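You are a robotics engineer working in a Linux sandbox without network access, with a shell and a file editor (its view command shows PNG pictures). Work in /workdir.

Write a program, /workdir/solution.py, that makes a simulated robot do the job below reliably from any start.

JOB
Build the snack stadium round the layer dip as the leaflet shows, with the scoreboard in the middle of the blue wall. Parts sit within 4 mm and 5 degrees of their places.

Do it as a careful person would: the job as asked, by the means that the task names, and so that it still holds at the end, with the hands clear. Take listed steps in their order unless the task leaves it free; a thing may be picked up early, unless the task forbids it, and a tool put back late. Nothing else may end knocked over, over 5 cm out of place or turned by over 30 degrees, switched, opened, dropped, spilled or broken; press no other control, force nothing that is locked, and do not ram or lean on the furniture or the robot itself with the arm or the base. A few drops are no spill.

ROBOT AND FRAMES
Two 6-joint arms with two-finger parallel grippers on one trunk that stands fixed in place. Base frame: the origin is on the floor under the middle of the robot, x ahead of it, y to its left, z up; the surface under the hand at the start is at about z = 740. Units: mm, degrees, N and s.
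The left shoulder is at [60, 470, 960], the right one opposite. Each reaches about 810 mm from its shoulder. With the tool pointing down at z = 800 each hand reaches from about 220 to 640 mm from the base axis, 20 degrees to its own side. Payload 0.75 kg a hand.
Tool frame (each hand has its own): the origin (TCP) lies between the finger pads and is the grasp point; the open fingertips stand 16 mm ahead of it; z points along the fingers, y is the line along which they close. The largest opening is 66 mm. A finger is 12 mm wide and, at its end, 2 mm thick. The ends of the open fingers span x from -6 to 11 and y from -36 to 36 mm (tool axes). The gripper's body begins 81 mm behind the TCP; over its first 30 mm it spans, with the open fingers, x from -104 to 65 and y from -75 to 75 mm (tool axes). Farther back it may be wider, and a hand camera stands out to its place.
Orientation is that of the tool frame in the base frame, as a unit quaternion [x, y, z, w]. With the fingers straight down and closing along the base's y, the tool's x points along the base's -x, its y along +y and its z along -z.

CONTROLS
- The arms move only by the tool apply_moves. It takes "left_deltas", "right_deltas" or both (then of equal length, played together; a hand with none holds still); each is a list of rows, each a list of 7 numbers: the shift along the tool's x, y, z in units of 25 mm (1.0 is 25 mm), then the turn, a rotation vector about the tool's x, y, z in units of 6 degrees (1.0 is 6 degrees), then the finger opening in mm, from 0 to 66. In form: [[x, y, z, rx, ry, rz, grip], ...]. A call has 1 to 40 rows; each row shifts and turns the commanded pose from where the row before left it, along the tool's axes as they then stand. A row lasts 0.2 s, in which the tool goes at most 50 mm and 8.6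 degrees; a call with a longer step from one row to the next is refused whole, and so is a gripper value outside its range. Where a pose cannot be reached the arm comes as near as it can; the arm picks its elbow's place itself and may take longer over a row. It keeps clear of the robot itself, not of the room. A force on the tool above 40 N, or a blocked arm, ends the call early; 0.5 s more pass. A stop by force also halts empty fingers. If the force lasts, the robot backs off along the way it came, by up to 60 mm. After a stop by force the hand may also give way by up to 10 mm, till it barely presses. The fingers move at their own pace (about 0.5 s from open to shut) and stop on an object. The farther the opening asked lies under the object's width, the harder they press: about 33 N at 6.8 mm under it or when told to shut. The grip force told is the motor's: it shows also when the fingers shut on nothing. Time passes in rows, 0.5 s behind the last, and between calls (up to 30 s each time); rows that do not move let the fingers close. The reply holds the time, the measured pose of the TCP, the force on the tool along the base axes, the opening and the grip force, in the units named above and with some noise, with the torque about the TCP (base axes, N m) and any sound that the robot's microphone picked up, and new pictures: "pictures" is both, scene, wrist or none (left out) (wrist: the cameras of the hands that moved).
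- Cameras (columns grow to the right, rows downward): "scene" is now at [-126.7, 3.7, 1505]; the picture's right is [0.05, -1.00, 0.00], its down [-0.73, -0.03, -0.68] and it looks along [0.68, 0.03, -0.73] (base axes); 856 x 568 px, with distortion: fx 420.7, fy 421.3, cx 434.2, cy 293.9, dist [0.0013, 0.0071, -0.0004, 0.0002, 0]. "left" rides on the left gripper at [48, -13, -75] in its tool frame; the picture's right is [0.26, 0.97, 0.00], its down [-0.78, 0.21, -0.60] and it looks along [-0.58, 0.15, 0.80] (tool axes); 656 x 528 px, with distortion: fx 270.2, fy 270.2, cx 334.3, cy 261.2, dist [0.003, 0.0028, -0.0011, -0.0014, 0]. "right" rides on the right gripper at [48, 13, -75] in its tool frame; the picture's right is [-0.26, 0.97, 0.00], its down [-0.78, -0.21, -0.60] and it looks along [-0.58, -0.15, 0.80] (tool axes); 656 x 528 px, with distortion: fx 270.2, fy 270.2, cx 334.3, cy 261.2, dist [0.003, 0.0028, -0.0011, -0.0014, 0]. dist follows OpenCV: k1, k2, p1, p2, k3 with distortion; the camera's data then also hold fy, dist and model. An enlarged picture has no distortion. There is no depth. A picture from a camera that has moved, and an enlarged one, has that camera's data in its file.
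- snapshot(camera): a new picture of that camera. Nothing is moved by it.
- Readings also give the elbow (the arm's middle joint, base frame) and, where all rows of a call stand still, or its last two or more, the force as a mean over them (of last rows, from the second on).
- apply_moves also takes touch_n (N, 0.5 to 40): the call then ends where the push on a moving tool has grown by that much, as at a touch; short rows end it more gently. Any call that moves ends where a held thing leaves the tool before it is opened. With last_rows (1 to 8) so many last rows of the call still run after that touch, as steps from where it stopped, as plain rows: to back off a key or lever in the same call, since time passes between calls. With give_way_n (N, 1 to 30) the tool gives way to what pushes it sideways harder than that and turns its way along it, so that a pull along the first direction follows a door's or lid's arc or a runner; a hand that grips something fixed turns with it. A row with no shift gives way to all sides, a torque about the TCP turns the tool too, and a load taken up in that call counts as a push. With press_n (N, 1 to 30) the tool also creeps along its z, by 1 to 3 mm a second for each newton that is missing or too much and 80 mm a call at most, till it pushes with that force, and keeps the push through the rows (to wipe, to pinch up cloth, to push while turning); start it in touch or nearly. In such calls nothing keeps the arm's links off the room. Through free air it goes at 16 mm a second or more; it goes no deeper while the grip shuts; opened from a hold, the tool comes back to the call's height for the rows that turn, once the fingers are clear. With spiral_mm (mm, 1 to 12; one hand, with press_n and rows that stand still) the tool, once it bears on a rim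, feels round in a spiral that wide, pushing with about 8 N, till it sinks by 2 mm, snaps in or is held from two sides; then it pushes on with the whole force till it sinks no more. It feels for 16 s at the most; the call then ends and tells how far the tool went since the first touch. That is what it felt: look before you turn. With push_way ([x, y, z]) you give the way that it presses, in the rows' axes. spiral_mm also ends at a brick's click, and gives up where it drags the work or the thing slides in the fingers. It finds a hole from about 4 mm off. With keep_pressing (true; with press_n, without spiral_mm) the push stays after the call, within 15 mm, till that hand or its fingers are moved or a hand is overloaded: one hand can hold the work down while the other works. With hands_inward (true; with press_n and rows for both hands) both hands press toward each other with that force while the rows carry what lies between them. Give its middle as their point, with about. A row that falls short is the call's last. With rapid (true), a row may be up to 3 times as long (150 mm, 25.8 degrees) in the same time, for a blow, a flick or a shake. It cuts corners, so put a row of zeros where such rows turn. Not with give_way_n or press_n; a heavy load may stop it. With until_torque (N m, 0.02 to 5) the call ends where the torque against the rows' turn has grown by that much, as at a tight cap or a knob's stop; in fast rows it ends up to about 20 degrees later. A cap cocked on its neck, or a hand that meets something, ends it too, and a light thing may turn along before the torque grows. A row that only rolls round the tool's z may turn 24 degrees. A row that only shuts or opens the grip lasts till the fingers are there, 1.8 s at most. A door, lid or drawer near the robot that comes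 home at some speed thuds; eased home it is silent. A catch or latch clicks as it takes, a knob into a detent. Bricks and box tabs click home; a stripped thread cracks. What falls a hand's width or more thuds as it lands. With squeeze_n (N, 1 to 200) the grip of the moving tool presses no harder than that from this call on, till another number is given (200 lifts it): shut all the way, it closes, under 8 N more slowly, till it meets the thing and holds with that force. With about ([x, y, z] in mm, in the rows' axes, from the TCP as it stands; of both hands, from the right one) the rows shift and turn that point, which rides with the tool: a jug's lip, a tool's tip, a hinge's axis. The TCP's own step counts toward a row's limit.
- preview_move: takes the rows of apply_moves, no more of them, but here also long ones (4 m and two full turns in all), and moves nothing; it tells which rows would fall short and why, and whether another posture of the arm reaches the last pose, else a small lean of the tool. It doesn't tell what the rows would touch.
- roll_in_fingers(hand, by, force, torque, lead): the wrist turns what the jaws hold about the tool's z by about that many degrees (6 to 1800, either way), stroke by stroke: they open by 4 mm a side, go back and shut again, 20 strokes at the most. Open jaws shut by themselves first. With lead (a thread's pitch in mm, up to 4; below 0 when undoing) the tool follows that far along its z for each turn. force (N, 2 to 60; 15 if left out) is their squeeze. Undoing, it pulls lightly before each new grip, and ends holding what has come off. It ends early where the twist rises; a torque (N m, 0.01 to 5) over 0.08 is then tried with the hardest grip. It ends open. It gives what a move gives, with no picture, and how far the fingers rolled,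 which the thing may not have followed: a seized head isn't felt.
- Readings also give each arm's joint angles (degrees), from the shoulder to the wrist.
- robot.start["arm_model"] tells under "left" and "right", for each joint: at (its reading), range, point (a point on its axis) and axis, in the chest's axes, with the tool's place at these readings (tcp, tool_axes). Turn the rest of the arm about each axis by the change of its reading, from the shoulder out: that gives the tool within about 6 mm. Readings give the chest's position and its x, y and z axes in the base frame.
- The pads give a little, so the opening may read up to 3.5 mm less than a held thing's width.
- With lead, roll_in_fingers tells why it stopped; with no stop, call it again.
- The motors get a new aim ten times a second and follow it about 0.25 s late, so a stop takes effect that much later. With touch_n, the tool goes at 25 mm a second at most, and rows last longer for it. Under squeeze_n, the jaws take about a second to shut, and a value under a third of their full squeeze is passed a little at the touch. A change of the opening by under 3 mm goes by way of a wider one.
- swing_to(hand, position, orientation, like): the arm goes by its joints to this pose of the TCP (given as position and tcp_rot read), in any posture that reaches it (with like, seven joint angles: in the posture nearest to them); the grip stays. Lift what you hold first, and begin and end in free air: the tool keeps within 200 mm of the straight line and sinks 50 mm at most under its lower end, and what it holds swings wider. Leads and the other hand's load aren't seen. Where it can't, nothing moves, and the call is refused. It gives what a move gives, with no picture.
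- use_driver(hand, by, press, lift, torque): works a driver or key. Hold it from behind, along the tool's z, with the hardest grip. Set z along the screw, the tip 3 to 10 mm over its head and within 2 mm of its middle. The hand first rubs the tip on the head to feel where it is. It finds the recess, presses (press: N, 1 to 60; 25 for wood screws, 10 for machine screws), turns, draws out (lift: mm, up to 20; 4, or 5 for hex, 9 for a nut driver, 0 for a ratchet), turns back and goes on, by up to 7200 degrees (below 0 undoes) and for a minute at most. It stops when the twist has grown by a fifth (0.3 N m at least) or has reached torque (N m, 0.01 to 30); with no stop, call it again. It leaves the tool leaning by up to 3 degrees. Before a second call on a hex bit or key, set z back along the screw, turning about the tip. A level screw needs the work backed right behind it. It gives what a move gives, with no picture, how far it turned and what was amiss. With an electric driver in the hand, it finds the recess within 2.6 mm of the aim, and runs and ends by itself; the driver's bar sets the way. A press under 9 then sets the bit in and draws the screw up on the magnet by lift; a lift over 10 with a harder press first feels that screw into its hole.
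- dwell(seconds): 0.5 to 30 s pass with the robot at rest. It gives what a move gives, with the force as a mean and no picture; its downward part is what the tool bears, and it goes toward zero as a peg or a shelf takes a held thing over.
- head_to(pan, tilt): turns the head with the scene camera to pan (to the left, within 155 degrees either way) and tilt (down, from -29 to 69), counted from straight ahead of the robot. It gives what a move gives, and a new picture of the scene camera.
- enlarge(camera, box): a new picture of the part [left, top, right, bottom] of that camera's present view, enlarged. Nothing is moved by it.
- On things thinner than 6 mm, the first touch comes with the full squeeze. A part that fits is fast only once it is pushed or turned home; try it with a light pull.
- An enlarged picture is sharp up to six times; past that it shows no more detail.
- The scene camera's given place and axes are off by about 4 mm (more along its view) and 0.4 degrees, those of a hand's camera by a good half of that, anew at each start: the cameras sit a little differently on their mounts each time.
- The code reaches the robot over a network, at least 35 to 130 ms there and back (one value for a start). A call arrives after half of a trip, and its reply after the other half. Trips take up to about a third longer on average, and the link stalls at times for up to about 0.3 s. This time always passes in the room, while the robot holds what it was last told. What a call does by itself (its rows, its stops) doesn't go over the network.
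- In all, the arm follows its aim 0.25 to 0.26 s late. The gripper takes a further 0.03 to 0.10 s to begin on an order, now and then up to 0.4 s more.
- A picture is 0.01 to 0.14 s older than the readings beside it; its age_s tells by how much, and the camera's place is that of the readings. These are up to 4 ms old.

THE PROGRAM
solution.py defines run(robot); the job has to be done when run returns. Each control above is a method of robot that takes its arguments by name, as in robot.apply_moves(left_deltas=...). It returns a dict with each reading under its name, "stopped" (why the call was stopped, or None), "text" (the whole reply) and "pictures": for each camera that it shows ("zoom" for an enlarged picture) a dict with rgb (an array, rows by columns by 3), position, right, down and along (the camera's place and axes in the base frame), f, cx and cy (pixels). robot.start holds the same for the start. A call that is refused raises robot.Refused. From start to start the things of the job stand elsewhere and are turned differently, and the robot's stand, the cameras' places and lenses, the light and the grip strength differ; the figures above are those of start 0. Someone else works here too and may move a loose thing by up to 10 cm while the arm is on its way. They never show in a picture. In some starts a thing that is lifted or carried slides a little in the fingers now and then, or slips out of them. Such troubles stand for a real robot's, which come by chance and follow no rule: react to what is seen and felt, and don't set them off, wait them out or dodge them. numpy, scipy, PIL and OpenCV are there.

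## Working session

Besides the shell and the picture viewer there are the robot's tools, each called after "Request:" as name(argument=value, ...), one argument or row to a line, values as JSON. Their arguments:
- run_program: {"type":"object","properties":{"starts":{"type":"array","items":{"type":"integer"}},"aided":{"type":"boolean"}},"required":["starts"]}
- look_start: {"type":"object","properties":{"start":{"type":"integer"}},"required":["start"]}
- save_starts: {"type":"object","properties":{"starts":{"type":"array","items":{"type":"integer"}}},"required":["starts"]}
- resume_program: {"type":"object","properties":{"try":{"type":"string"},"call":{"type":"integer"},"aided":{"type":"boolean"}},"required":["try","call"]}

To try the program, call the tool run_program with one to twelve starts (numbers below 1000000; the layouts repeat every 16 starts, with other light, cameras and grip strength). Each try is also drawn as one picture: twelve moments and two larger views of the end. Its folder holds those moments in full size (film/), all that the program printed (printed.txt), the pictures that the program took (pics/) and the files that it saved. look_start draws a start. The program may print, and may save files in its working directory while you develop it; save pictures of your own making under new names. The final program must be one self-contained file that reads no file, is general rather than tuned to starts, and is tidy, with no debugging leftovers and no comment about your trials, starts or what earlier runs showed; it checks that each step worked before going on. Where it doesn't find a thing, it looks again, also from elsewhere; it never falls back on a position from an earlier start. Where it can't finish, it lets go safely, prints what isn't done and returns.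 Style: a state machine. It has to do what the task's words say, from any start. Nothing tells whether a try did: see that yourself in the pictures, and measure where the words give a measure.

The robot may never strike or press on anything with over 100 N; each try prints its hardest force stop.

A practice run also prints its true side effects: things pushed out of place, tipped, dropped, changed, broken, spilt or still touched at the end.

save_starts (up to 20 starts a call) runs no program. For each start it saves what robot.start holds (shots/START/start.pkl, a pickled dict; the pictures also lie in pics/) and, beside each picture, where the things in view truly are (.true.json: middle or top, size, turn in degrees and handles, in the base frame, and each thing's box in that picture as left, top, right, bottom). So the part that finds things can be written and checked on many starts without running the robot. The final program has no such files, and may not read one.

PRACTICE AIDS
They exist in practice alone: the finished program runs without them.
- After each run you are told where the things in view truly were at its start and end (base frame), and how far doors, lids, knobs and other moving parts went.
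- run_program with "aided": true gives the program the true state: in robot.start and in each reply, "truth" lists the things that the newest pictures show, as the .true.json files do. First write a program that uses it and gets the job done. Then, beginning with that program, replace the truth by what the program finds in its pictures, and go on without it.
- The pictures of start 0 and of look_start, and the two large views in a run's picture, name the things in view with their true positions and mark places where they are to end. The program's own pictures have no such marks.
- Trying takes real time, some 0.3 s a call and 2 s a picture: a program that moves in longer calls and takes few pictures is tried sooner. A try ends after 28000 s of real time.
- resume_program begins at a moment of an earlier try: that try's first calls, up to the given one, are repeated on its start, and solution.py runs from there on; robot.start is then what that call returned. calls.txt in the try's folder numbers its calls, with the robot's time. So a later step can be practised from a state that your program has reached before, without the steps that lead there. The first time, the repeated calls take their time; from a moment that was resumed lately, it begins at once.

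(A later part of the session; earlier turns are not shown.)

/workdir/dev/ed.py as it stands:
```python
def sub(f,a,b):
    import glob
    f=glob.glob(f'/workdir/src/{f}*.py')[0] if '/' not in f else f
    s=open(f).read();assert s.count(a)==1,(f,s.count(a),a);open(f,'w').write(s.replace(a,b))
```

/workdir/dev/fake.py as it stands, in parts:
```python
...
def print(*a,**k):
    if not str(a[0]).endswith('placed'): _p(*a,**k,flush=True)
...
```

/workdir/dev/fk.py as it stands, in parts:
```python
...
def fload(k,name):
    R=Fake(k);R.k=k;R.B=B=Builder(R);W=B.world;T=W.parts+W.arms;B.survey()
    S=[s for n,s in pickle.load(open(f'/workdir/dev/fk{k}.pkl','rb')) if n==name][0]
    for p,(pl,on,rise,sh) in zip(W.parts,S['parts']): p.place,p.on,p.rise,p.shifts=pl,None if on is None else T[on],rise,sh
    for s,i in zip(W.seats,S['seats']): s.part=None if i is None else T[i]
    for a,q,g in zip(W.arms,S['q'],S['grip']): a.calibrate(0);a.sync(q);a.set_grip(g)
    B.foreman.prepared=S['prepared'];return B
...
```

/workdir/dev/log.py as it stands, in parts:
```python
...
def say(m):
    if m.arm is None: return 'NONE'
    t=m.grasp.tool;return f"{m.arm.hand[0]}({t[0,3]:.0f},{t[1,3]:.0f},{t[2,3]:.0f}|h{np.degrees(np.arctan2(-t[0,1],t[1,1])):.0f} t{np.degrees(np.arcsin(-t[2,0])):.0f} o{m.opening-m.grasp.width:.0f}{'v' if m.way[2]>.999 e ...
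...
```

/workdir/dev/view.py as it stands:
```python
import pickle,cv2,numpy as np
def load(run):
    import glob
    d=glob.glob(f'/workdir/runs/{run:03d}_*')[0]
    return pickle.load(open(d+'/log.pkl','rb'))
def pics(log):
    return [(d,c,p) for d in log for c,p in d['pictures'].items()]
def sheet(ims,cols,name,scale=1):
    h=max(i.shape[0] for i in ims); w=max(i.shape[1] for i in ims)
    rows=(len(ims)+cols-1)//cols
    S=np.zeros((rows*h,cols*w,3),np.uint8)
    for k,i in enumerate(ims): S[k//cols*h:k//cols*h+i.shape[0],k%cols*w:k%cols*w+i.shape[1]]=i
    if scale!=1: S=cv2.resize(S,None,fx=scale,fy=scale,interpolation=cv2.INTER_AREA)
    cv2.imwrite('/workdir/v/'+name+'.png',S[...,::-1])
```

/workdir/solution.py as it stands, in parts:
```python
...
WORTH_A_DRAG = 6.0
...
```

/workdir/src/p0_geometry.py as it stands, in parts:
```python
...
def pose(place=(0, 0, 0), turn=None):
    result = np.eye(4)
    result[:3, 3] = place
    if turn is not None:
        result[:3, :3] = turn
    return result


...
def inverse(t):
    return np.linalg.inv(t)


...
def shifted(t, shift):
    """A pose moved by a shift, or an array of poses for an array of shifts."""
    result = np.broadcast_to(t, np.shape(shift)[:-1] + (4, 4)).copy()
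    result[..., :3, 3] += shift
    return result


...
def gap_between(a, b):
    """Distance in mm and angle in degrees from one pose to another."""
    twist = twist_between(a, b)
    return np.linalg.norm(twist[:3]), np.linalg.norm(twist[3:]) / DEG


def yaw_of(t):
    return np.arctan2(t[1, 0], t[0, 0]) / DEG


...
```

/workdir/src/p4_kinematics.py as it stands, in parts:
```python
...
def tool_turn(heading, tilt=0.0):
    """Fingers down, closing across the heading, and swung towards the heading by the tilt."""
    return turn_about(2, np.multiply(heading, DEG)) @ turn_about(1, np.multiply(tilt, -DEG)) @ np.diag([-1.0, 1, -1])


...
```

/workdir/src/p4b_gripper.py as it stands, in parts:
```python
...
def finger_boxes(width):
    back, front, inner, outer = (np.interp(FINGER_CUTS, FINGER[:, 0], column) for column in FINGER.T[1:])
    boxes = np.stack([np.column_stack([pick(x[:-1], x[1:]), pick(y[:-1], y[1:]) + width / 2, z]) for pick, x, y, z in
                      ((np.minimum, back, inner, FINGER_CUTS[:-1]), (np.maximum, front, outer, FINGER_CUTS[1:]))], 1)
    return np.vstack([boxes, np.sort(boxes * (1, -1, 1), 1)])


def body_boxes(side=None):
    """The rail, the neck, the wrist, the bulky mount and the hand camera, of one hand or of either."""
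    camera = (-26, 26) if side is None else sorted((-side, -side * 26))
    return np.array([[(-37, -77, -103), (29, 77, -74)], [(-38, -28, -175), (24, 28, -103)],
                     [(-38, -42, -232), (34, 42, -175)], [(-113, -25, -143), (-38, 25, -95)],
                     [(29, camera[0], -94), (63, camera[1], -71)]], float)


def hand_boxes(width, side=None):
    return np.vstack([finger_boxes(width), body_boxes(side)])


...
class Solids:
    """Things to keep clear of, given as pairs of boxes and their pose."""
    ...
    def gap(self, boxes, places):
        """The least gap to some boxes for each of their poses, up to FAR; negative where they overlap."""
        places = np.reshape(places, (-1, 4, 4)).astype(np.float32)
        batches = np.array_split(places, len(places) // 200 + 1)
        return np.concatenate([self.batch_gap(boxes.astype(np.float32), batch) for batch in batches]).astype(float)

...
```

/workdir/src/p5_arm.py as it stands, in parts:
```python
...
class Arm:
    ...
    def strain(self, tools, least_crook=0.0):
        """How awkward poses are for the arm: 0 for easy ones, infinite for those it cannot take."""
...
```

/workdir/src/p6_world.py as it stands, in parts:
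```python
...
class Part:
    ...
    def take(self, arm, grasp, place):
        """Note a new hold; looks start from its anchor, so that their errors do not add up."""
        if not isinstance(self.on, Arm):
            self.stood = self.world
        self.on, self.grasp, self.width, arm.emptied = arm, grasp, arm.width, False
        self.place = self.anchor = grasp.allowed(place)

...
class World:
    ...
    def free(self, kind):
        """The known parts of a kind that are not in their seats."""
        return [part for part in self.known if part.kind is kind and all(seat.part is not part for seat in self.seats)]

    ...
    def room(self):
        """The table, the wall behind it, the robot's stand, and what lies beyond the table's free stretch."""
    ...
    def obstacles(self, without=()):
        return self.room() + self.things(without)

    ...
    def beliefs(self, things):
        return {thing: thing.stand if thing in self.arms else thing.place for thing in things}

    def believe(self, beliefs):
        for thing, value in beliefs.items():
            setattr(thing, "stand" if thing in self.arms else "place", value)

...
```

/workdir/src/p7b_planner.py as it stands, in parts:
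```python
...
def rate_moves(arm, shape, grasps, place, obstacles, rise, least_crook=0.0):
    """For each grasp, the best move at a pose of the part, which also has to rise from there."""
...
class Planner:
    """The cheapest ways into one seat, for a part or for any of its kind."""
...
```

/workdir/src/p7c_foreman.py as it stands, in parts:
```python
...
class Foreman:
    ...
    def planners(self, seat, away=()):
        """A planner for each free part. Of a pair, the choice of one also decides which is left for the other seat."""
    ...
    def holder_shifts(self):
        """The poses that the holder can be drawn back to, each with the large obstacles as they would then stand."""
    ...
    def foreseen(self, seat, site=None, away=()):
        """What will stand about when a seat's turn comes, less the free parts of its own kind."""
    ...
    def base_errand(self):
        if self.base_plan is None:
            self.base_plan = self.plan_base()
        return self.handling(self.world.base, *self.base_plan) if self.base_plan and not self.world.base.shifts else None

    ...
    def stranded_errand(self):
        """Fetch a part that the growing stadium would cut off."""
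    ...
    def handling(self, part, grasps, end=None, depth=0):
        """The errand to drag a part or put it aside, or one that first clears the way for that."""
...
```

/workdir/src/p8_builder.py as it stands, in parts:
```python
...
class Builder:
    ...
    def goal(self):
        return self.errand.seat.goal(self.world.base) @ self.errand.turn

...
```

```bash
cd /workdir/dev; export OMP_NUM_THREADS=1; cat > e.py <<'EOF'
from ed import sub
sub('p7c','''self.base_errand() or self.stranded_errand()
''','''self.base_errand() or self.stranded_errand() or self.holder_errand()
''')
sub('p7c','''    def tugging(self, seat):
''','''    def burden(self, end):
        """How hard it would be to seat all that stands in the holder, if that were drawn to this pose."""
        world, holder = self.world, self.world.holder
        riders, total = world.riders(holder), 0.0
        before = world.beliefs([holder, *riders])
        world.believe({part: end @ inverse(holder.world) @ part.world for part in before})
        for kind in dict.fromkeys(part.kind for part in riders):
            seats = [seat for seat in world.seats if seat.kind is kind and seat.part is None]
            costs = {(seat, part): min(Planner(world, seat, self.foreseen(seat), part).take(1).cost, 100)
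                     for seat in seats for part in world.free(kind)}
            total += min(sum(map(costs.get, zip(seats, order))) for order in itertools.permutations(world.free(kind)))
        world.believe(before)
        return total

    def holder_errand(self):
        """Draw the holder back if that spares much trouble with what stands in it."""
        holder = self.world.holder
        ends = [end for end, _ in self.holder_shifts()]
        burden = self.burden(holder.world) if ends else 0.0
        if burden < HEAVY_BURDEN:
            return None
        least, end = min(((self.burden(end), end) for end in ends), key=lambda option: option[0])
        return self.handling(holder, holder.kind.grasps, end) if least < burden - WORTH_A_DRAG else None

    def tugging(self, seat):
''')
sub('p7c','''WORTH_A_DRAG = 6.0
''','''WORTH_A_DRAG = 6.0
HEAVY_BURDEN = 50.0
''')
EOF
python3 e.py; cat > t.py <<'EOF'
from fk import *
for k in map(int,sys.argv[1:]):
    B=fload(k,'red tray');W=B.world;F=B.foreman;t=time.time();h=W.holder
    print(k,h.world[:2,3].round(),h.shifts,round(F.burden(h.world),1),f'{time.time()-t:.0f}s',[(round(gap_between(e,h.world)[0]),round(F.burden(e),1)) for e,_ in F.holder_shifts()],flush=True)
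EOF
(python3 t.py 0 1 2 3 4 5 6 7 > fo/b0 2>&1 &) ; python3 t.py 15 8 9 10 11 12 13 14 > fo/b1 2>&1; sleep 20; cat fo/b0 fo/b1
```

```text
Traceback (most recent call last):
  File "/workdir/dev/t.py", line 4, in <module>
    print(k,h.world[:2,3].round(),h.shifts,round(F.burden(h.world),1),f'{time.time()-t:.0f}s',[(round(gap_between(e,h.world)[0]),round(F.burden(e),1)) for e,_ in F.holder_shifts()],flush=True)
    ~~~~~^^^^^^^^^^^^^^^^^^^^^^^^^^^^^^^^^^^^^^^^^^^^^^^^^^^^^^^^^^^^^^^^^^^^^^^^^^^^^^^^^^^^^^^^^^^^^^^^^^^^^^^^^^^^^^^^^^^^^^^^^^^^^^^^^^^^^^^^^^^^^^^^^^^^^^^^^^^^^^^^^^^^^^^^^^^^^^^^^^^^^^^
  File "/workdir/dev/fake.py", line 86, in print
    if not str(a[0]).endswith('placed'): _p(*a,**k,flush=True)
                                         ~~^^^^^^^^^^^^^^^^^^^
TypeError: print() got multiple values for keyword argument 'flush'
Traceback (most recent call last):
  File "/workdir/dev/t.py", line 4, in <module>
    print(k,h.world[:2,3].round(),h.shifts,round(F.burden(h.world),1),f'{time.time()-t:.0f}s',[(round(gap_between(e,h.world)[0]),round(F.burden(e),1)) for e,_ in F.holder_shifts()],flush=True)
    ~~~~~^^^^^^^^^^^^^^^^^^^^^^^^^^^^^^^^^^^^^^^^^^^^^^^^^^^^^^^^^^^^^^^^^^^^^^^^^^^^^^^^^^^^^^^^^^^^^^^^^^^^^^^^^^^^^^^^^^^^^^^^^^^^^^^^^^^^^^^^^^^^^^^^^^^^^^^^^^^^^^^^^^^^^^^^^^^^^^^^^^^^^^^
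  File "/workdir/dev/fake.py", line 86, in print
    if not str(a[0]).endswith('placed'): _p(*a,**k,flush=True)
                                         ~~^^^^^^^^^^^^^^^^^^^
TypeError: print() got multiple values for keyword argument 'flush'
```

```bash
cd /workdir/dev; export OMP_NUM_THREADS=1; sed -i 's/,flush=True)/)/' t.py; python3 t.py 0 1 2 3 4 5 6 7 > fo/b0 2>&1 &
cd /workdir/dev; export OMP_NUM_THREADS=1; python3 t.py 15 8 9 10 11 12 13 14 > fo/b1 2>&1; wait; cat fo/b0 fo/b1
```

```text
0 [415. 177.] 0 34.2 18s [(24, np.float64(34.9)), (36, np.float64(34.9)), (45, np.float64(34.9))]
1 [477. 275.] 0 23.8 9s [(24, np.float64(22.8)), (36, np.float64(22.7)), (45, np.float64(22.7))]
2 [445. 213.] 1 34.7 20s []
3 [503. 227.] 0 34.8 21s [(24, np.float64(35.4)), (36, np.float64(34.7)), (45, np.float64(34.5))]
4 [424.  87.] 0 36.3 12s [(24, np.float64(23.4)), (36, np.float64(22.1)), (45, np.float64(21.7))]
5 [422. 183.] 0 33.4 16s [(24, np.float64(34.3)), (36, np.float64(34.2)), (45, np.float64(34.2))]
6 [490. 291.] 0 23.9 9s [(24, np.float64(24.0))]
7 [486. 214.] 0 33.9 17s [(24, np.float64(33.9)), (36, np.float64(33.9))]
15 [521. 229.] 0 125.5 11s [(24, np.float64(44.3)), (36, np.float64(41.7)), (45, np.float64(40.7))]
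8 [473. 208.] 0 35.3 16s [(24, np.float64(34.3)), (36, np.float64(34.4)), (45, np.float64(34.4))]
9 [428. 184.] 0 34.1 18s [(24, np.float64(34.0)), (36, np.float64(34.8)), (45, np.float64(34.9))]
10 [427. 189.] 1 34.3 16s []
11 [473. 176.] 0 35.4 16s [(24, np.float64(35.2)), (36, np.float64(35.2)), (45, np.float64(34.5))]
12 [465. 178.] 1 36.3 16s []
13 [456. 184.] 1 34.7 13s []
14 [390. 246.] 0 27.3 10s [(24, np.float64(27.3)), (36, np.float64(27.4)), (45, np.float64(27.4))]
```

```bash
cd /workdir/dev; export OMP_NUM_THREADS=1; cat > e.py <<'EOF'
from ed import sub
sub('p7c','''        least, end = min(((self.burden(end), end) for end in ends), key=lambda option: option[0])
''','''        least, end = min(((self.burden(end) + gap_between(end, holder.world)[0] / 6, end) for end in ends), key=lambda option: option[0])
''')
EOF
python3 e.py; cat lib.py | head -20; (SEED=115 python3 fk.py 15 > fo/c0 2>&1;  SEED=116 python3 fk.py 15 > fo/c1 2>&1;  SEED=117 python3 fk.py 15 > fo/c2 2>&1 ) &
cd /workdir/dev; export OMP_NUM_THREADS=1; SEED=118 python3 fk.py 15 > fo/c3 2>&1;  SEED=119 python3 fk.py 15 > fo/c4 2>&1; SEED=120 python3 fk.py 15 > fo/c5 2>&1; wait; grep -H "==\|drag\|CHOOSE\|Trace\|ROUTE" fo/c? | cut -c1-150
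```

```text
import glob,pickle,sys,time,json
for _f in sorted(glob.glob('/workdir/src/p*.py')):
    exec(compile(open(_f).read(),_f,'exec'))
from view import load,pics,sheet
np.set_printoptions(precision=2,suppress=True,linewidth=200)
def draw(pic,sights,scale=1,crop=None):
    im=cv2.resize(pic.rgb,None,fx=scale,fy=scale,interpolation=cv2.INTER_CUBIC)
    hid=cv2.resize((pic.clear_to<1e4).astype(np.uint8),None,fx=scale,fy=scale,interpolation=cv2.INTER_NEAREST)
    cs,_=cv2.findContours((hid>0).astype(np.uint8),cv2.RETR_LIST,cv2.CHAIN_APPROX_SIMPLE); cv2.drawContours(im,cs,-1,(0,120,255),1)
    for s in sights:
        if s.picture is not pic or not s.count: continue
        sup=getattr(s,'support',np.zeros(s.count))
        if len(sup)!=s.count: sup=np.zeros(s.count)
        for p,w in zip(s.pixels,sup):
            q=((p+0.5)*scale-0.5)*16
            cv2.circle(im,(int(q[0]),int(q[1])),18,(0,255,0) if w>0.5 else (255,0,255),-1,cv2.LINE_AA,4)
    if crop is not None: im=im[int(crop[1]*scale):int(crop[3]*scale),int(crop[0]*scale):int(crop[2]*scale)]
    return im
def faces(sights,solids=(),fixed=(),sig=1.0,verbose=True):
    """joint LSQ of face offsets and frames"""
fo/c0:   103 base[528. -13.]->drag[-44. -10.  -5.] [0s] l(60,-125,31|h180 t-40 o16v)0.6     !! near GRASP left base hand 0.2 cargo 9.0
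fo/c0:   269 holder[521. 229.]->drag[-36.   1.   0.] [42s] l(125,0,25|h180 t40 o16v)0.9  
fo/c0:   396 white tray[ 668. -267.]->drag[-85. -31.   0.] [2s] r(0,3,41|h180 t-19 o14v)3.3 pinch 
fo/c0:== 15 seats 18 sim 1230 calls 563 pics 525 cpu 267
fo/c1:   103 base[522.  -5.]->drag[-44. -10.  -5.] [0s] l(60,-125,31|h180 t-40 o16v)0.6     !! near GRASP left base hand -2.2 cargo 9.0
fo/c1:   200 holder[515. 237.]->drag[-45.   2.   0.] [1s] l(125,0,25|h180 t40 o16v)0.8  
fo/c1:   412 white tray[ 661. -259.]->drag[-85. -31.   0.] [1s] r(0,3,41|h180 t-19 o14v)2.7 pinch 
fo/c1:== 15 seats 18 sim 1221 calls 559 pics 522 cpu 123
fo/c2:   103 base[524.  -1.]->drag[-44. -10.  -5.] [0s] l(60,-125,31|h180 t-40 o16v)0.6     !! near GRASP left base hand -0.1 cargo 9.0
fo/c2:   162 holder[517. 241.]->drag[-45.   2.   0.] [2s] l(125,0,25|h180 t40 o16v)2.2  
fo/c2:   382 white tray[ 664. -255.]->drag[-85. -31.   0.] [2s] r(0,3,41|h180 t-19 o14z)2.9 pinch    !! near GRASP right white tray hand 0.7 cargo 9.0
fo/c2:== 15 seats 18 sim 1192 calls 538 pics 504 cpu 129
fo/c3:   103 base[522.  -3.]->drag[-44. -10.  -5.] [0s] l(60,-125,31|h180 t-40 o16v)0.6     !! near GRASP left base hand -7.1 cargo 9.0
fo/c3:   300 white tray[ 662. -257.]->drag[-85. -31.   0.] [1s] r(0,3,41|h180 t-19 o14v)3.0 pinch 
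fo/c3:   942 scoreboard[739. 293.]->scoreboard [1s] l(14,0,36|h180 t40 o16v)14.3  [0s] r(-28,0,36|h-0 t55 o16z)13.3  [0s] r(-28,0,36|h-0 t55 o16z)2.0 
fo/c3:CHOOSE: no pennant can be brought to its place
fo/c3:== 15 seats 16 sim 1015 calls 474 pics 443 cpu 144
fo/c4:   106 base[521.   2.]->drag[-44. -10.  -5.] [0s] l(60,-125,31|h180 t-40 o16v)0.7  
fo/c4:   313 white tray[ 661. -252.]->drag[-85. -31.   0.] [3s] r(0,3,41|h180 t-19 o14v)2.8 pinch 
fo/c4:== 15 seats 18 sim 1144 calls 513 pics 491 cpu 136
fo/c5:   103 base[522.  -1.]->drag[-44. -10.  -5.] [0s] l(60,-125,31|h180 t-40 o16v)0.6  
fo/c5:   200 holder[515. 241.]->drag[-45.   2.   0.] [1s] l(125,0,25|h180 t40 o16v)1.3     !! near DRAG left holder hand 0.7 cargo 9.0
fo/c5:   428 white tray[ 661. -255.]->drag[-85. -31.   0.] [2s] r(0,3,41|h180 t-19 o14v)3.4 pinch 
fo/c5:== 15 seats 18 sim 1230 calls 561 pics 522 cpu 119
```

```bash
cd /workdir/dev; export OMP_NUM_THREADS=1; SEED=118 python3 fk.py 15 > fo/c3 2>&1; cat > t.py <<'EOF'
from fk import *
for nm in ('red tray','left pennant'):
  B=fload(15,nm);W=B.world;F=B.foreman;h=W.holder
  print(W.base.world[:2,3],yaw_of(W.base.world),h.world[:2,3],F.burden(h.world),[(round(gap_between(e,h.world)[0]),round(F.burden(e),1)) for e,_ in F.holder_shifts()])
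seat=W.next_seat
for P in F.planners(seat):
  p=P.part;print(p.world[:2,3],P.aftermath)
  for a in W.arms:
    print(a.hand,'puts',[say(m) for m in sorted(P.puts[a],key=lambda m:m.cost)[:4]])
    print(a.hand,'takes',[say(m) for m in sorted(rate_moves(a,p.shape,p.kind.grasps,p.world,P.obstacles,p.rise),key=lambda m:m.cost)[:4]])
  for k in(0,1,2): print(say(P.take(k)))
EOF
SEED=118 python3 t.py; grep -v '^ *!!' fo/c3 | cut -c1-170
```

```text
[479.91 -16.35] -96.36634215174567 [515.13 238.86] 137.659672215748 [(24, np.float64(135.1)), (36, np.float64(134.7)), (45, np.float64(134.6))]
[479.91 -16.35] -96.36634215174567 [515.13 238.86] 117.6786386675345 [(24, np.float64(35.9)), (36, np.float64(34.4)), (45, np.float64(34.2))]
[596.16 235.42] 60
left puts ['l(0,0,86|h-0 t70 o16z)17.6', 'NONE', 'NONE', 'NONE']
left takes ['l(0,0,55|h-0 t50 o16z)0.0', 'l(0,0,86|h180 t-50 o16z)0.0', 'l(0,0,86|h-0 t50 o16z)0.0', 'l(0,0,86|h-0 t60 o16z)0.0']
right puts ['NONE', 'NONE', 'NONE', 'NONE']
right takes ['NONE', 'NONE', 'NONE', 'NONE']
l(0,0,86|h-0 t70 o16z)18.7
l(0,0,86|h-0 t70 o16z)18.7
l(0,0,86|h-0 t70 o16z)18.7
[644.52 232.86] 17.67863866753448
left puts ['l(0,0,86|h-0 t70 o16z)17.6', 'NONE', 'NONE', 'NONE']
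left takes ['NONE', 'NONE', 'NONE', 'NONE']
right puts ['NONE', 'NONE', 'NONE', 'NONE']
right takes ['NONE', 'NONE', 'NONE', 'NONE']
NONE
NONE
NONE
start 15
    72 corner post[345. 167.]->aside [11s] l(0,0,36|h-0 t-0 o16v)0.0  [2s] l(0,0,36|h-0 t-0 o16v)0.1 (array([310., 175.]), 15) 
   103 base[522.  -3.]->drag[-44. -10.  -5.] [0s] l(60,-125,31|h180 t-40 o16v)0.6     !! near GRASP left base hand -7.1 cargo 9.0

   129 corner post[711. 134.]->aside [2s] l(-4,1,78|h-20 t55 o16v)8.1 pinch    !! near GRASP left pennant hand -2.8 cargo 9.0
[2s] l(-3,0,78|h-0 t55 o16v)0.2 (array([400., 650.]), 120) 
   172 scoreboard[720. 279.]->aside [4s] l(26,8,49|h-120 t35 o16z)14.4 pinch 
   195 dip dish[ 400. -325.]->dip dish [41s] r(-72,0,57|h-90 t-0 o16v)1.6     !! near GRASP right dip dish hand -0.3 cargo 9.0
[0s] r(-72,0,57|h-90 t-0 o16v)3.5     !! near RELEASE right dip dish hand -0.9 cargo 9.0

   231 blue tray[ 580. -324.]->blue tray [1s] r(-45,0,43|h-0 t30 o10v)10.8     !! near GRASP right red tray hand -0.4 cargo 9.0
[0s] r(-45,0,43|h-0 t30 o4z)4.6     !! near PECK right dip dish hand -2.0 cargo 9.0

   268 red tray[ 514. -332.]->red tray [2s] r(0,0,39|h-0 t10 o16z)4.7     !! near GRASP right red tray hand 0.8 cargo 9.0
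[0s] r(0,0,39|h-0 t10 o4v)4.0     !! near RELEASE right red tray hand -4.4 cargo 9.0

   300 white tray[ 662. -257.]->drag[-85. -31.   0.] [2s] r(0,3,41|h180 t-19 o14v)3.0 pinch 
   329 white tray[ 577. -288.]->white tray [8s] r(-15,0,33|h180 t-30 o16v)14.0  [0s] l(30,0,39|h180 t40 o16z)13.6  [0s] l(30,0,39|h180 t40 o16v)1.9     !! near CARRY left

   392 black tray[ 662. -385.]->black tray [1s] r(-15,0,39|h-0 t20 o16z)2.5     !! near GRASP right black tray hand 0.1 cargo 9.0
[0s] r(-15,0,39|h-0 t20 o10v)1.2     !! near PUSH right base hand 0.1 cargo 9.0

   431 goal post[434. 244.]->left goal post [4s] l(0,25,82|h-90 t20 o16z)3.4  [0s] l(0,25,82|h-90 t20 o16v)2.5     !! near CARRY left base hand 25.0 cargo -0.4

   471 goal post[530. 240.]->right goal post [2s] l(0,-25,82|h-90 t-0 o16v)15.6  [0s] r(0,25,82|h-90 t60 o16z)14.8  [0s] r(0,25,82|h-90 t60 o16v)3.2     !! near RELEASE r

   531 corner post[310. 175.]->far left corner post [1s] l(0,0,46|h-0 t30 o16v)1.2  [0s] l(0,0,46|h-0 t30 o10z)1.0     !! near CARRY left base hand 25.0 cargo -0.8

   579 corner post[352. 275.]->aside [3s] l(0,0,36|h-90 t-0 o16v)0.0  [1s] l(0,0,36|h-90 t-0 o16v)0.4 (array([310., 150.]), 75) 
   611 corner post[310. 150.]->far right corner post [2s] r(0,0,46|h-0 t30 o16v)0.4  [0s] r(0,0,46|h-0 t30 o16v)0.0  
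   656 corner post[400. 650.]->near right corner post [2s] l(0,0,60|h-0 t50 o16v)2.6  [0s] l(0,0,60|h-0 t50 o16v)1.9     !! near CARRY left base hand 25.0 cargo -0.6

   707 corner post[435. 539.]->near left corner post [1s] l(0,0,46|h-90 t20 o16z)0.1  [0s] l(0,0,46|h-90 t20 o16v)0.0     !! near ALIGN left base hand 25.0 cargo -1.2

   743 blue wall[550. 439.]->blue wall [0s] l(-40,0,50|h180 t-10 o10v)18.4     !! near GRASP left white wall hand -2.5 cargo 9.0
[0s] r(40,0,58|h180 t40 o16z)16.8     !! near GRASP right blue wall hand 0.9 cargo 9.0
[0s] r(40,0,58|h180 t40 o16v)5.2     !! near RELEASE right blue wall hand 0.4 cargo 9.0

   803 red wall[552. 475.]->red wall [1s] l(0,0,58|h180 t10 o16z)1.0  [0s] l(0,0,58|h180 t10 o16v)0.0     !! near CARRY left corner post hand 25.0 cargo -2.2

   845 white wall[546. 368.]->left white wall [20s] l(0,0,58|h180 t10 o16v)1.2  [0s] l(0,0,58|h180 t10 o16v)0.0     !! near CARRY left corner post hand 25.0 cargo -1.9

   881 white wall[548. 403.]->right white wall [9s] l(-40,0,50|h180 t-10 o16v)14.8  [0s] r(60,0,58|h180 t30 o16z)14.3  [0s] r(60,0,58|h180 t30 o16v)2.5     !! near ALIGN 

   942 scoreboard[739. 293.]->scoreboard [0s] l(14,0,36|h180 t40 o16v)14.3  [0s] r(-28,0,36|h-0 t55 o16z)13.3  [0s] r(-28,0,36|h-0 t55 o16z)2.0  CHOOSE: no pennant can be
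CHOOSE: no pennant can be brought to its place

== 15 seats 16 sim 1015 calls 474 pics 443 cpu 140
```

```bash
cd /workdir/dev; export OMP_NUM_THREADS=1; cat ../src/p5_arm.py | sed -n 1,150p; cat > t.py <<'EOF'
from fk import *
B=fload(15,'left pennant');W=B.world;F=B.foreman;h=W.holder
seat=W.next_seat
print(seat.goal(W.base)[:3,3])
for nm,ob in (('room',W.room()),('foreseen',F.foreseen(seat)),('noboard',W.obstacles([*W.free(seat.kind),W.seats[-3].part])),('nohold',W.obstacles([*W.free(seat.kind),h]))):
  P=Planner(W,seat,ob)
  for a in W.arms:
    print(nm,a.hand,'puts',[say(m) for m in sorted(P.puts[a],key=lambda m:m.cost)[:6]])
EOF
SEED=118 python3 t.py
```

```text
# ---------------------------------------------------------------------------
# An arm: its calibration, its friction and its moves
# ---------------------------------------------------------------------------

# Expected sizes of the joints' offsets, their sag for each N m, the camera's slip on its mount,
# the shift and tilt of the arm's stand, and the errors in the two long links.
ERROR_SIZES = np.r_[np.array([1, 1, 1.5, 2, 2, 3]) * DEG, np.array([0, 0.1, 0.2, 0.4, 0.4, 0]) * DEG,
                    np.full(3, 1.5), np.full(3, 0.25 * DEG), (7.0, 7.0, 4.0), np.array([0.6, 0.6, 0]) * DEG,
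                    np.full(2, 1.5)]
ROW_LIMIT = (49.0, 8.4)
FINEST_STEP = np.array([0.015, 0.015, 0.02, 0.04, 0.04, 0.08]) * DEG

# Fine work needs a well bent elbow. So does a load: near full stretch the joints' friction reads as a great force.
FINE_CROOK = 30.0
CROOK_PER_KG = 150.0
WARY_CROOK, WARY_STEP = 42.0, 0.45 * DEG

# For each joint: its friction, and its sag for each N m of the arm's own weight and of a load.
FRICTION = np.array([0.15, 0.21, 0.33, 0.15, 0.15, 0.17]) * DEG
OWN_SAG = np.array([0, 0.155, 0.09, 0.7, 0.8, 0]) * DEG
LOAD_SAG = np.array([0, 0.4, 0.4, 2.7, 3.0, 0]) * DEG

# A dying oscillation, its size for each joint, and how widely the joint's rest after it scatters.
SHAKE = (-1, -1, 0.7, 0.7, -0.4, 0.2, 0, 0)
SHAKE_SIZE = np.array([0.4, 0, 0.6, 0.9, 0.9, 0.9]) * DEG
SCATTER = np.array([0.10, 0, 0.20, 0.11, 0.11, 0.16]) * DEG
SHOULDER = 1


class Setback(Exception):
    """A step did not work out."""


class Arm:
    def __init__(self, robot, hand):
        self.robot, self.hand = robot, hand
        self.side = 1 if hand == "left" else -1
        self.linkage = Linkage(robot.start, hand)
        first = Picture(robot.start["pictures"][hand])
        self.white = first.white
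        self.mount = inverse(self.linkage.home) @ first.told
        self.assume(np.zeros(len(ERROR_SIZES)))
        self.grip = 66.0
        self.load, self.emptied = 0.0, False
        self.note(robot.start)
        self.aim, self.synced = self.q.copy(), False
        self.parked = pose((330, 640 * self.side, 1100), tool_turn(0))
        self.learned, self.way = np.zeros((2, 6)), np.zeros(6)

    def note(self, reply):
        self.reply = reply
        self.q = self.linkage.read(reply, self.hand)
        self.width = reply[self.hand + "_gripper_width"]
        self.emptied |= "left the tool" in (reply.get("stopped") or "")

    def note_camera(self, told):
        """The joints may have crept on since the last reading."""
        self.q = self.linkage.refined(self.q, 0.2 * DEG, told @ inverse(self.mount))

    def torques(self, q, load):
        """The pull of gravity on each joint, in N m."""
        tool, points, axes = self.linkage.links(q)
        masses = ((0.4 * points[1] + 0.6 * points[2], 0.8, 2), (0.5 * (points[2] + points[3]), 0.85, 3),
                  (points[3] + 80 * tool[:3, 2], 0.85, 6), (tool[:3, 3], load, 6))
        result = np.zeros(6)
        for place, mass, count in masses:
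            lever = place - points[:count]
            result[:count] += (lever[:, 0] * axes[:count, 1] - lever[:, 1] * axes[:count, 0]) * mass * 9.81e-3
        return result

    def assume(self, errors):
        self.errors = errors
        self.eye = nudged(self.mount, errors[12:18])
        shoulder = pose(self.linkage.shoulder)
        self.stand = nudged(shoulder, errors[18:24]) @ inverse(shoulder)
        self.model = copy.copy(self.linkage)
        self.model.upper += errors[24]
        self.model.fore += errors[25]

    @property
    def calibrated(self):
        return self.errors.any()

    def bend(self, q):
        return self.errors[:6] + self.errors[6:12] * self.torques(q, self.load)

    def pose_at(self, q):
        """Where the tool truly is when the motors read q."""
        return self.stand @ self.model.forward(q + self.bend(q))

    def angles_for(self, tool):
        q = self.model.solve(inverse(self.stand) @ tool)
        return q - self.bend(q - self.errors[:6])

    def reach(self, tool):
        """The angles for a pose, drawn in a little if it lies just out of reach; NaN if it lies farther out."""
        inward = unit(self.linkage.shoulder - carry(tool, -self.linkage.hand * Z))
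        for distance in np.arange(0, 20, 0.5):
            q = self.angles_for(shifted(tool, inward * distance))
            if self.crook(q) > 8:
                return q
        return np.full(6, np.nan)

    def crook(self, q):
        """How far the elbow is from straight, in degrees."""
        return (q[..., 2] + self.linkage.kink) / DEG - 90

    @property
    def world(self):
        return self.pose_at(self.q)

    def link_solids(self, q):
        """The forearm and the upper arm, each as a box and its pose."""
        _, joints, axes = self.model.links(q + self.errors[:6])
        solids = []
        for a, b, half in ((joints[3], joints[2], 34), (joints[2], joints[1], 70)):
            along = unit(b - a)
            frame = pose(a, np.column_stack([np.cross(axes[1], along), axes[1], along]))
            solids.append((box(half, 45, (-25, np.linalg.norm(b - a) + 30))[None], self.stand @ frame))
        return solids

    def solids(self):
        return [(hand_boxes(self.width, self.side), self.world), *self.link_solids(self.q)]

    def finger_pieces(self):
        return [carry(self.world, piece) for piece in finger_pieces(self.width)]

    def pieces(self):
        """Convex pieces of the fingers, the hand and the two long links, in the world."""
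        solids = [(body_boxes(self.side), self.world), *self.link_solids(self.q)]
        return self.finger_pieces() + [carry(place, corners_of(block)) for boxes, place in solids for block in boxes]

    def strain(self, tools, least_crook=0.0):
        """How awkward poses are for the arm: 0 for easy ones, infinite for those it cannot take."""
        least_crook = max(least_crook, CROOK_PER_KG * self.load)
        q = self.model.solve(inverse(self.stand) @ tools) - self.errors[:6]
        crook, q = self.crook(q), q / DEG
        wrist = tools[..., :2, 3] - self.linkage.hand * tools[..., :2, 2] - self.linkage.shoulder[:2]
        needs = np.array([(45 - crook) / 28, (35 - q[..., 4]) / 23, (q[..., 4] - 108) / 14, (np.abs(q[..., 3]) - 80) / 55,
                          (np.abs(q[..., 5]) - 145) / 24, (230 - np.linalg.norm(wrist, axis=-1)) / 70,
                          (np.abs(q[..., 1] + 17) - 76) / 10])
        cost = 4 * (np.maximum(needs, 0) ** 3).sum(0) + (np.maximum(least_crook - crook, 0) / 4) ** 2
        return np.where((needs < 1).all(0), cost, np.inf)

    def eased(self, tool, most=200.0):
        """The pose drawn in, or pushed out, as far as the arm needs."""
        if self.strain(tool) < 2.5:
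            return tool
        inward = unit((self.linkage.shoulder - tool[:3, 3]) * (1, 1, 0))
        steps = np.linspace(-most, most, 81)
[617.25 132.34 808.  ]
room left puts ['l(0,0,46|h90 t70 o16z)5.0', 'l(0,0,46|h90 t60 o16z)5.2', 'l(0,0,46|h90 t80 o16z)5.8', 'l(0,0,34|h90 t50 o16z)5.9', 'l(0,0,34|h90 t60 o16z)6.1', 'l(0,0,34|h90 t70 o16z)7.9']
room right puts ['NONE', 'NONE', 'NONE', 'NONE', 'NONE', 'NONE']
foreseen left puts ['NONE', 'NONE', 'NONE', 'NONE', 'NONE', 'NONE']
foreseen right puts ['NONE', 'NONE', 'NONE', 'NONE', 'NONE', 'NONE']
noboard left puts ['NONE', 'NONE', 'NONE', 'NONE', 'NONE', 'NONE']
noboard right puts ['NONE', 'NONE', 'NONE', 'NONE', 'NONE', 'NONE']
nohold left puts ['NONE', 'NONE', 'NONE', 'NONE', 'NONE', 'NONE']
nohold right puts ['NONE', 'NONE', 'NONE', 'NONE', 'NONE', 'NONE']
```

```bash
cd /workdir/dev; export OMP_NUM_THREADS=1; grep -n "def pennant_shape" -A14 ../src/p2_parts.py; cat ../src/p4b_gripper.py | head -70; cat > t.py <<'EOF'
from fk import *
B=fload(15,'left pennant');W=B.world;F=B.foreman;h=W.holder
seat=W.next_seat;K=seat.kind;a=W.arms[0];goal=seat.goal(W.base)
ob=Solids(F.foreseen(seat));own=Solids([(K.shape.solid,np.eye(4))])
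for z in (46,55):
  for hd in (-30,0,15,30,45,60,75,90,105,120):
    row=[]
    for t in (20,30,40,50,60,70,80):
        tool=pose((0,0,z),tool_turn(hd,t));T=goal@tool
        row.append('%5.1f/%4.1f/%4.1f'%(min(99,max(a.strain(T,30),a.strain(shifted(T,Z*37)))),min(own.gap(finger_boxes(8),tool)[0],own.gap(body_boxes(),tool)[0]-4),ob.gap(hand_boxes(9,1),T)[0]))
    print(z,hd,' '.join(row))
EOF
SEED=118 python3 t.py
```

```text
100:def pennant_shape():
101-    shape = Shape("walnut", step=1.5)
102-    shape.add_rod((0, 0, 0), (0, 0, 95), 2.43)
103-    shape.add_ring(95, 2.43)
104-    shape.add_ring(0, 2.43, face=-1)
105-    for z, way in ((64.6, -1), (93.0, 1)):
106-        root, tip = np.array([3, 0, z]), np.array([45.5, 0, 78.5])
107-        for s in (-1, 1):
108-            shape.add_edge(root + 0.9 * s * Y, tip + 0.9 * s * Y, s * Y, way * unit(np.cross(tip - root, Y)), kind=HORIZON, colour="orange")
109-    shape.solid = np.array([box(2.5, 2.5, (0, 95))]
110-                           + [box(7, 1, (64.5 + 4.5 * k, 93 - 4.5 * k), (9.5 + 14 * k, 0)) for k in range(3)])
111-    shape.badge = ((16, 0, 78.5), "orange")
112-    return shape
113-
114-
# ---------------------------------------------------------------------------
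# The gripper's outline, in the tool's frame, and gaps between boxes
# ---------------------------------------------------------------------------

WIDEST = 66.0
FAR = 25.0

# Sections through a finger: z, its range in x, and its range in y outside the pad.
FINGER = np.array([[-80, -23, 21, 4, 40], [-65, -24, 23, 4, 33], [-57, -27, 29, 3.5, 30], [-50, -25, 28, 3, 28],
                   [-40, -20, 21, 2.5, 24], [-10, -11, 13.5, 0.5, 12], [16.5, -3, 7, 0, 2.5]])
FINGER_CUTS = [-80, -57, -40, -28, -18, -10, -3, 4, 11, 16.5]


def corners_of(block):
    return np.array(list(itertools.product(*np.transpose(block))), float)


def finger_pieces(width):
    """Convex pieces of both fingers, each as the eight corners of a warped box."""
    return [np.array([(x, side * (width / 2 + y), z) for z, *spans in pair for x in spans[:2] for y in spans[2:]])
            for side in (-1, 1) for pair in zip(FINGER, FINGER[1:])]


def finger_boxes(width):
    back, front, inner, outer = (np.interp(FINGER_CUTS, FINGER[:, 0], column) for column in FINGER.T[1:])
    boxes = np.stack([np.column_stack([pick(x[:-1], x[1:]), pick(y[:-1], y[1:]) + width / 2, z]) for pick, x, y, z in
                      ((np.minimum, back, inner, FINGER_CUTS[:-1]), (np.maximum, front, outer, FINGER_CUTS[1:]))], 1)
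    return np.vstack([boxes, np.sort(boxes * (1, -1, 1), 1)])


def body_boxes(side=None):
    """The rail, the neck, the wrist, the bulky mount and the hand camera, of one hand or of either."""
    camera = (-26, 26) if side is None else sorted((-side, -side * 26))
    return np.array([[(-37, -77, -103), (29, 77, -74)], [(-38, -28, -175), (24, 28, -103)],
                     [(-38, -42, -232), (34, 42, -175)], [(-113, -25, -143), (-38, 25, -95)],
                     [(29, camera[0], -94), (63, camera[1], -71)]], float)


def hand_boxes(width, side=None):
    return np.vstack([finger_boxes(width), body_boxes(side)])


def lowest(boxes, places):
    """The height of the lowest corner of some boxes, for each of their poses."""
    up = places[..., 2, :3]
    return places[..., 2, 3] + (up @ boxes.mean(1).T - np.abs(up) @ np.ptp(boxes, axis=1).T / 2).min(-1)


class Solids:
    """Things to keep clear of, given as pairs of boxes and their pose."""

    def __init__(self, items):
        items = list(items)
        self.half = np.vstack([np.ptp(boxes, axis=1) / 2 for boxes, _ in items]).astype(np.float32)
        self.axes = np.vstack([np.tile(place[:3, :3], (len(boxes), 1, 1)) for boxes, place in items]).astype(np.float32)
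        middle = np.vstack([carry(place, boxes.mean(1)) for boxes, place in items])
        self.middle = np.einsum("ki,kij->kj", middle, self.axes).astype(np.float32)

    def gap(self, boxes, places):
        """The least gap to some boxes for each of their poses, up to FAR; negative where they overlap."""
        places = np.reshape(places, (-1, 4, 4)).astype(np.float32)
        batches = np.array_split(places, len(places) // 200 + 1)
        return np.concatenate([self.batch_gap(boxes.astype(np.float32), batch) for batch in batches]).astype(float)

    def offsets(self, points, chosen):
        """From the middles of the chosen solids to points, in each solid's axes; and the squared distances from the solids."""
        into = self.axes[chosen].transpose(1, 0, 2).reshape(3, -1)
        offsets = (points.reshape(-1, 3) @ into).reshape(*points.shape[:-1], len(chosen), 3) - self.middle[chosen]
        outside = np.maximum(np.abs(offsets) - self.half[chosen], 0)
        return offsets, outside ** 2 @ np.ones(3, np.float32)
46 -30  99.0/-1.3/ 2.6  99.0/ 0.5/ 2.5  99.0/ 0.6/ 3.0  99.0/ 0.7/ 4.0  99.0/ 0.7/ 5.5  99.0/ 0.7/ 7.5  99.0/ 0.8/ 6.4
46 0  99.0/ 1.5/ 2.6  99.0/ 1.5/ 2.5  99.0/ 1.5/ 3.0  99.0/ 1.5/ 4.0  99.0/ 1.6/ 5.5  99.0/ 1.6/ 7.5  99.0/ 1.6/ 7.5
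46 15  99.0/ 0.9/ 2.6  99.0/ 0.9/ 2.5   1.2/ 0.9/ 3.0   0.1/ 1.0/ 4.0   0.0/ 1.0/ 5.5   0.0/ 1.0/ 7.5   0.8/ 1.0/ 6.4
46 30  99.0/-1.3/ 2.6   0.9/ 0.5/ 2.5   0.0/ 0.6/ 3.0   0.0/ 0.7/ 4.0   0.0/ 0.7/ 5.5   0.1/ 0.7/ 7.5   0.8/ 0.8/ 6.4
46 45  99.0/-4.0/ 2.6   0.1/-1.1/ 2.5   0.0/ 0.6/ 3.0   0.4/ 0.6/ 4.0   0.6/ 0.6/ 5.5   2.0/ 0.6/ 7.5  99.0/ 0.7/ 6.4
46 60  99.0/-6.5/ 2.6   0.0/-3.0/ 2.5   0.2/-0.4/ 3.0  99.0/ 0.7/ 4.0  99.0/ 0.7/ 5.5  99.0/ 0.7/ 7.5  99.0/ 0.8/ 6.4
46 75  99.0/-8.6/ 2.6   0.0/-4.7/ 2.5   0.1/-1.3/ 3.0   2.9/ 0.9/ 4.0   4.7/ 1.0/ 5.5  99.0/ 1.0/-5.8  99.0/ 1.0/-8.1
46 90  99.0/-10.3/ 2.6   0.2/-6.2/ 2.5   0.0/-2.3/ 3.0   0.1/ 0.1/ 4.0   0.1/ 1.6/-1.7   1.0/ 1.6/-7.0   2.8/ 1.6/-7.0
46 105  99.0/-12.3/ 2.6   2.0/-11.5/ 2.5   0.0/-7.0/ 3.0   0.0/-3.4/ 4.0   0.0/ 0.0/ 5.5   0.0/ 1.0/-2.8   0.4/ 1.0/-2.6
46 120  99.0/-14.2/ 2.6  99.0/-14.2/ 2.5  99.0/-12.7/ 3.0   0.8/-7.6/-0.6   0.4/-3.6/-1.0   0.9/ 0.2/-4.2   3.4/ 0.8/-15.5
55 -30  99.0/-1.7/11.6  99.0/-0.8/11.5  99.0/-0.4/12.0  99.0/ 0.4/13.0  99.0/ 0.7/14.5  99.0/ 0.7/16.5  99.0/ 0.8/15.4
55 0  99.0/ 1.5/11.6  99.0/ 1.5/11.5  99.0/ 1.5/12.0  99.0/ 1.5/13.0  99.0/ 1.6/14.5  99.0/ 1.6/16.5  99.0/ 1.6/15.4
55 15  99.0/ 0.9/11.6  99.0/ 0.9/11.5   1.4/ 0.9/12.0   0.1/ 1.0/13.0   0.0/ 1.0/14.5   0.0/ 1.0/16.5   0.4/ 1.0/15.4
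55 30  99.0/-1.7/11.6   1.2/-0.8/11.5   0.0/-0.4/12.0   0.0/ 0.4/13.0   0.0/ 0.7/14.5   0.1/ 0.7/16.5   0.7/ 0.8/15.4
55 45  99.0/-4.3/11.6   0.1/-2.8/11.5   0.0/-2.1/12.0   0.3/-1.3/13.0   0.5/ 0.0/14.5   1.9/ 0.6/16.5  99.0/ 0.7/15.1
55 60  99.0/-6.7/11.6   0.0/-4.5/11.5   0.1/-3.5/12.0  99.0/-2.7/13.0  99.0/-1.3/14.5  99.0/ 0.4/16.5  99.0/ 0.7/13.8
55 75  99.0/-8.7/11.6   0.0/-6.2/11.5   0.1/-4.7/12.0   2.6/-3.6/13.0   4.5/-2.7/14.5  99.0/-0.8/ 2.6  99.0/ 0.5/-7.7
55 90  99.0/-10.3/11.6   0.3/-7.6/11.5   0.0/-4.8/12.0   0.0/-4.4/13.0   0.1/-3.3/ 6.1   0.9/-1.9/-7.0   2.7/ 0.0/-7.0
55 105  99.0/-11.2/11.6   2.4/-10.4/11.5   0.1/-9.1/12.0   0.0/-6.2/13.0   0.0/-5.0/13.7   0.0/-3.9/-2.8   0.4/-2.6/-2.6
55 120  99.0/-9.8/11.6  99.0/-9.8/11.5  99.0/-9.8/12.0   0.9/-9.9/ 0.7   0.2/-7.2/-1.0   0.5/-4.3/ 2.0   2.2/-3.1/-14.8
```

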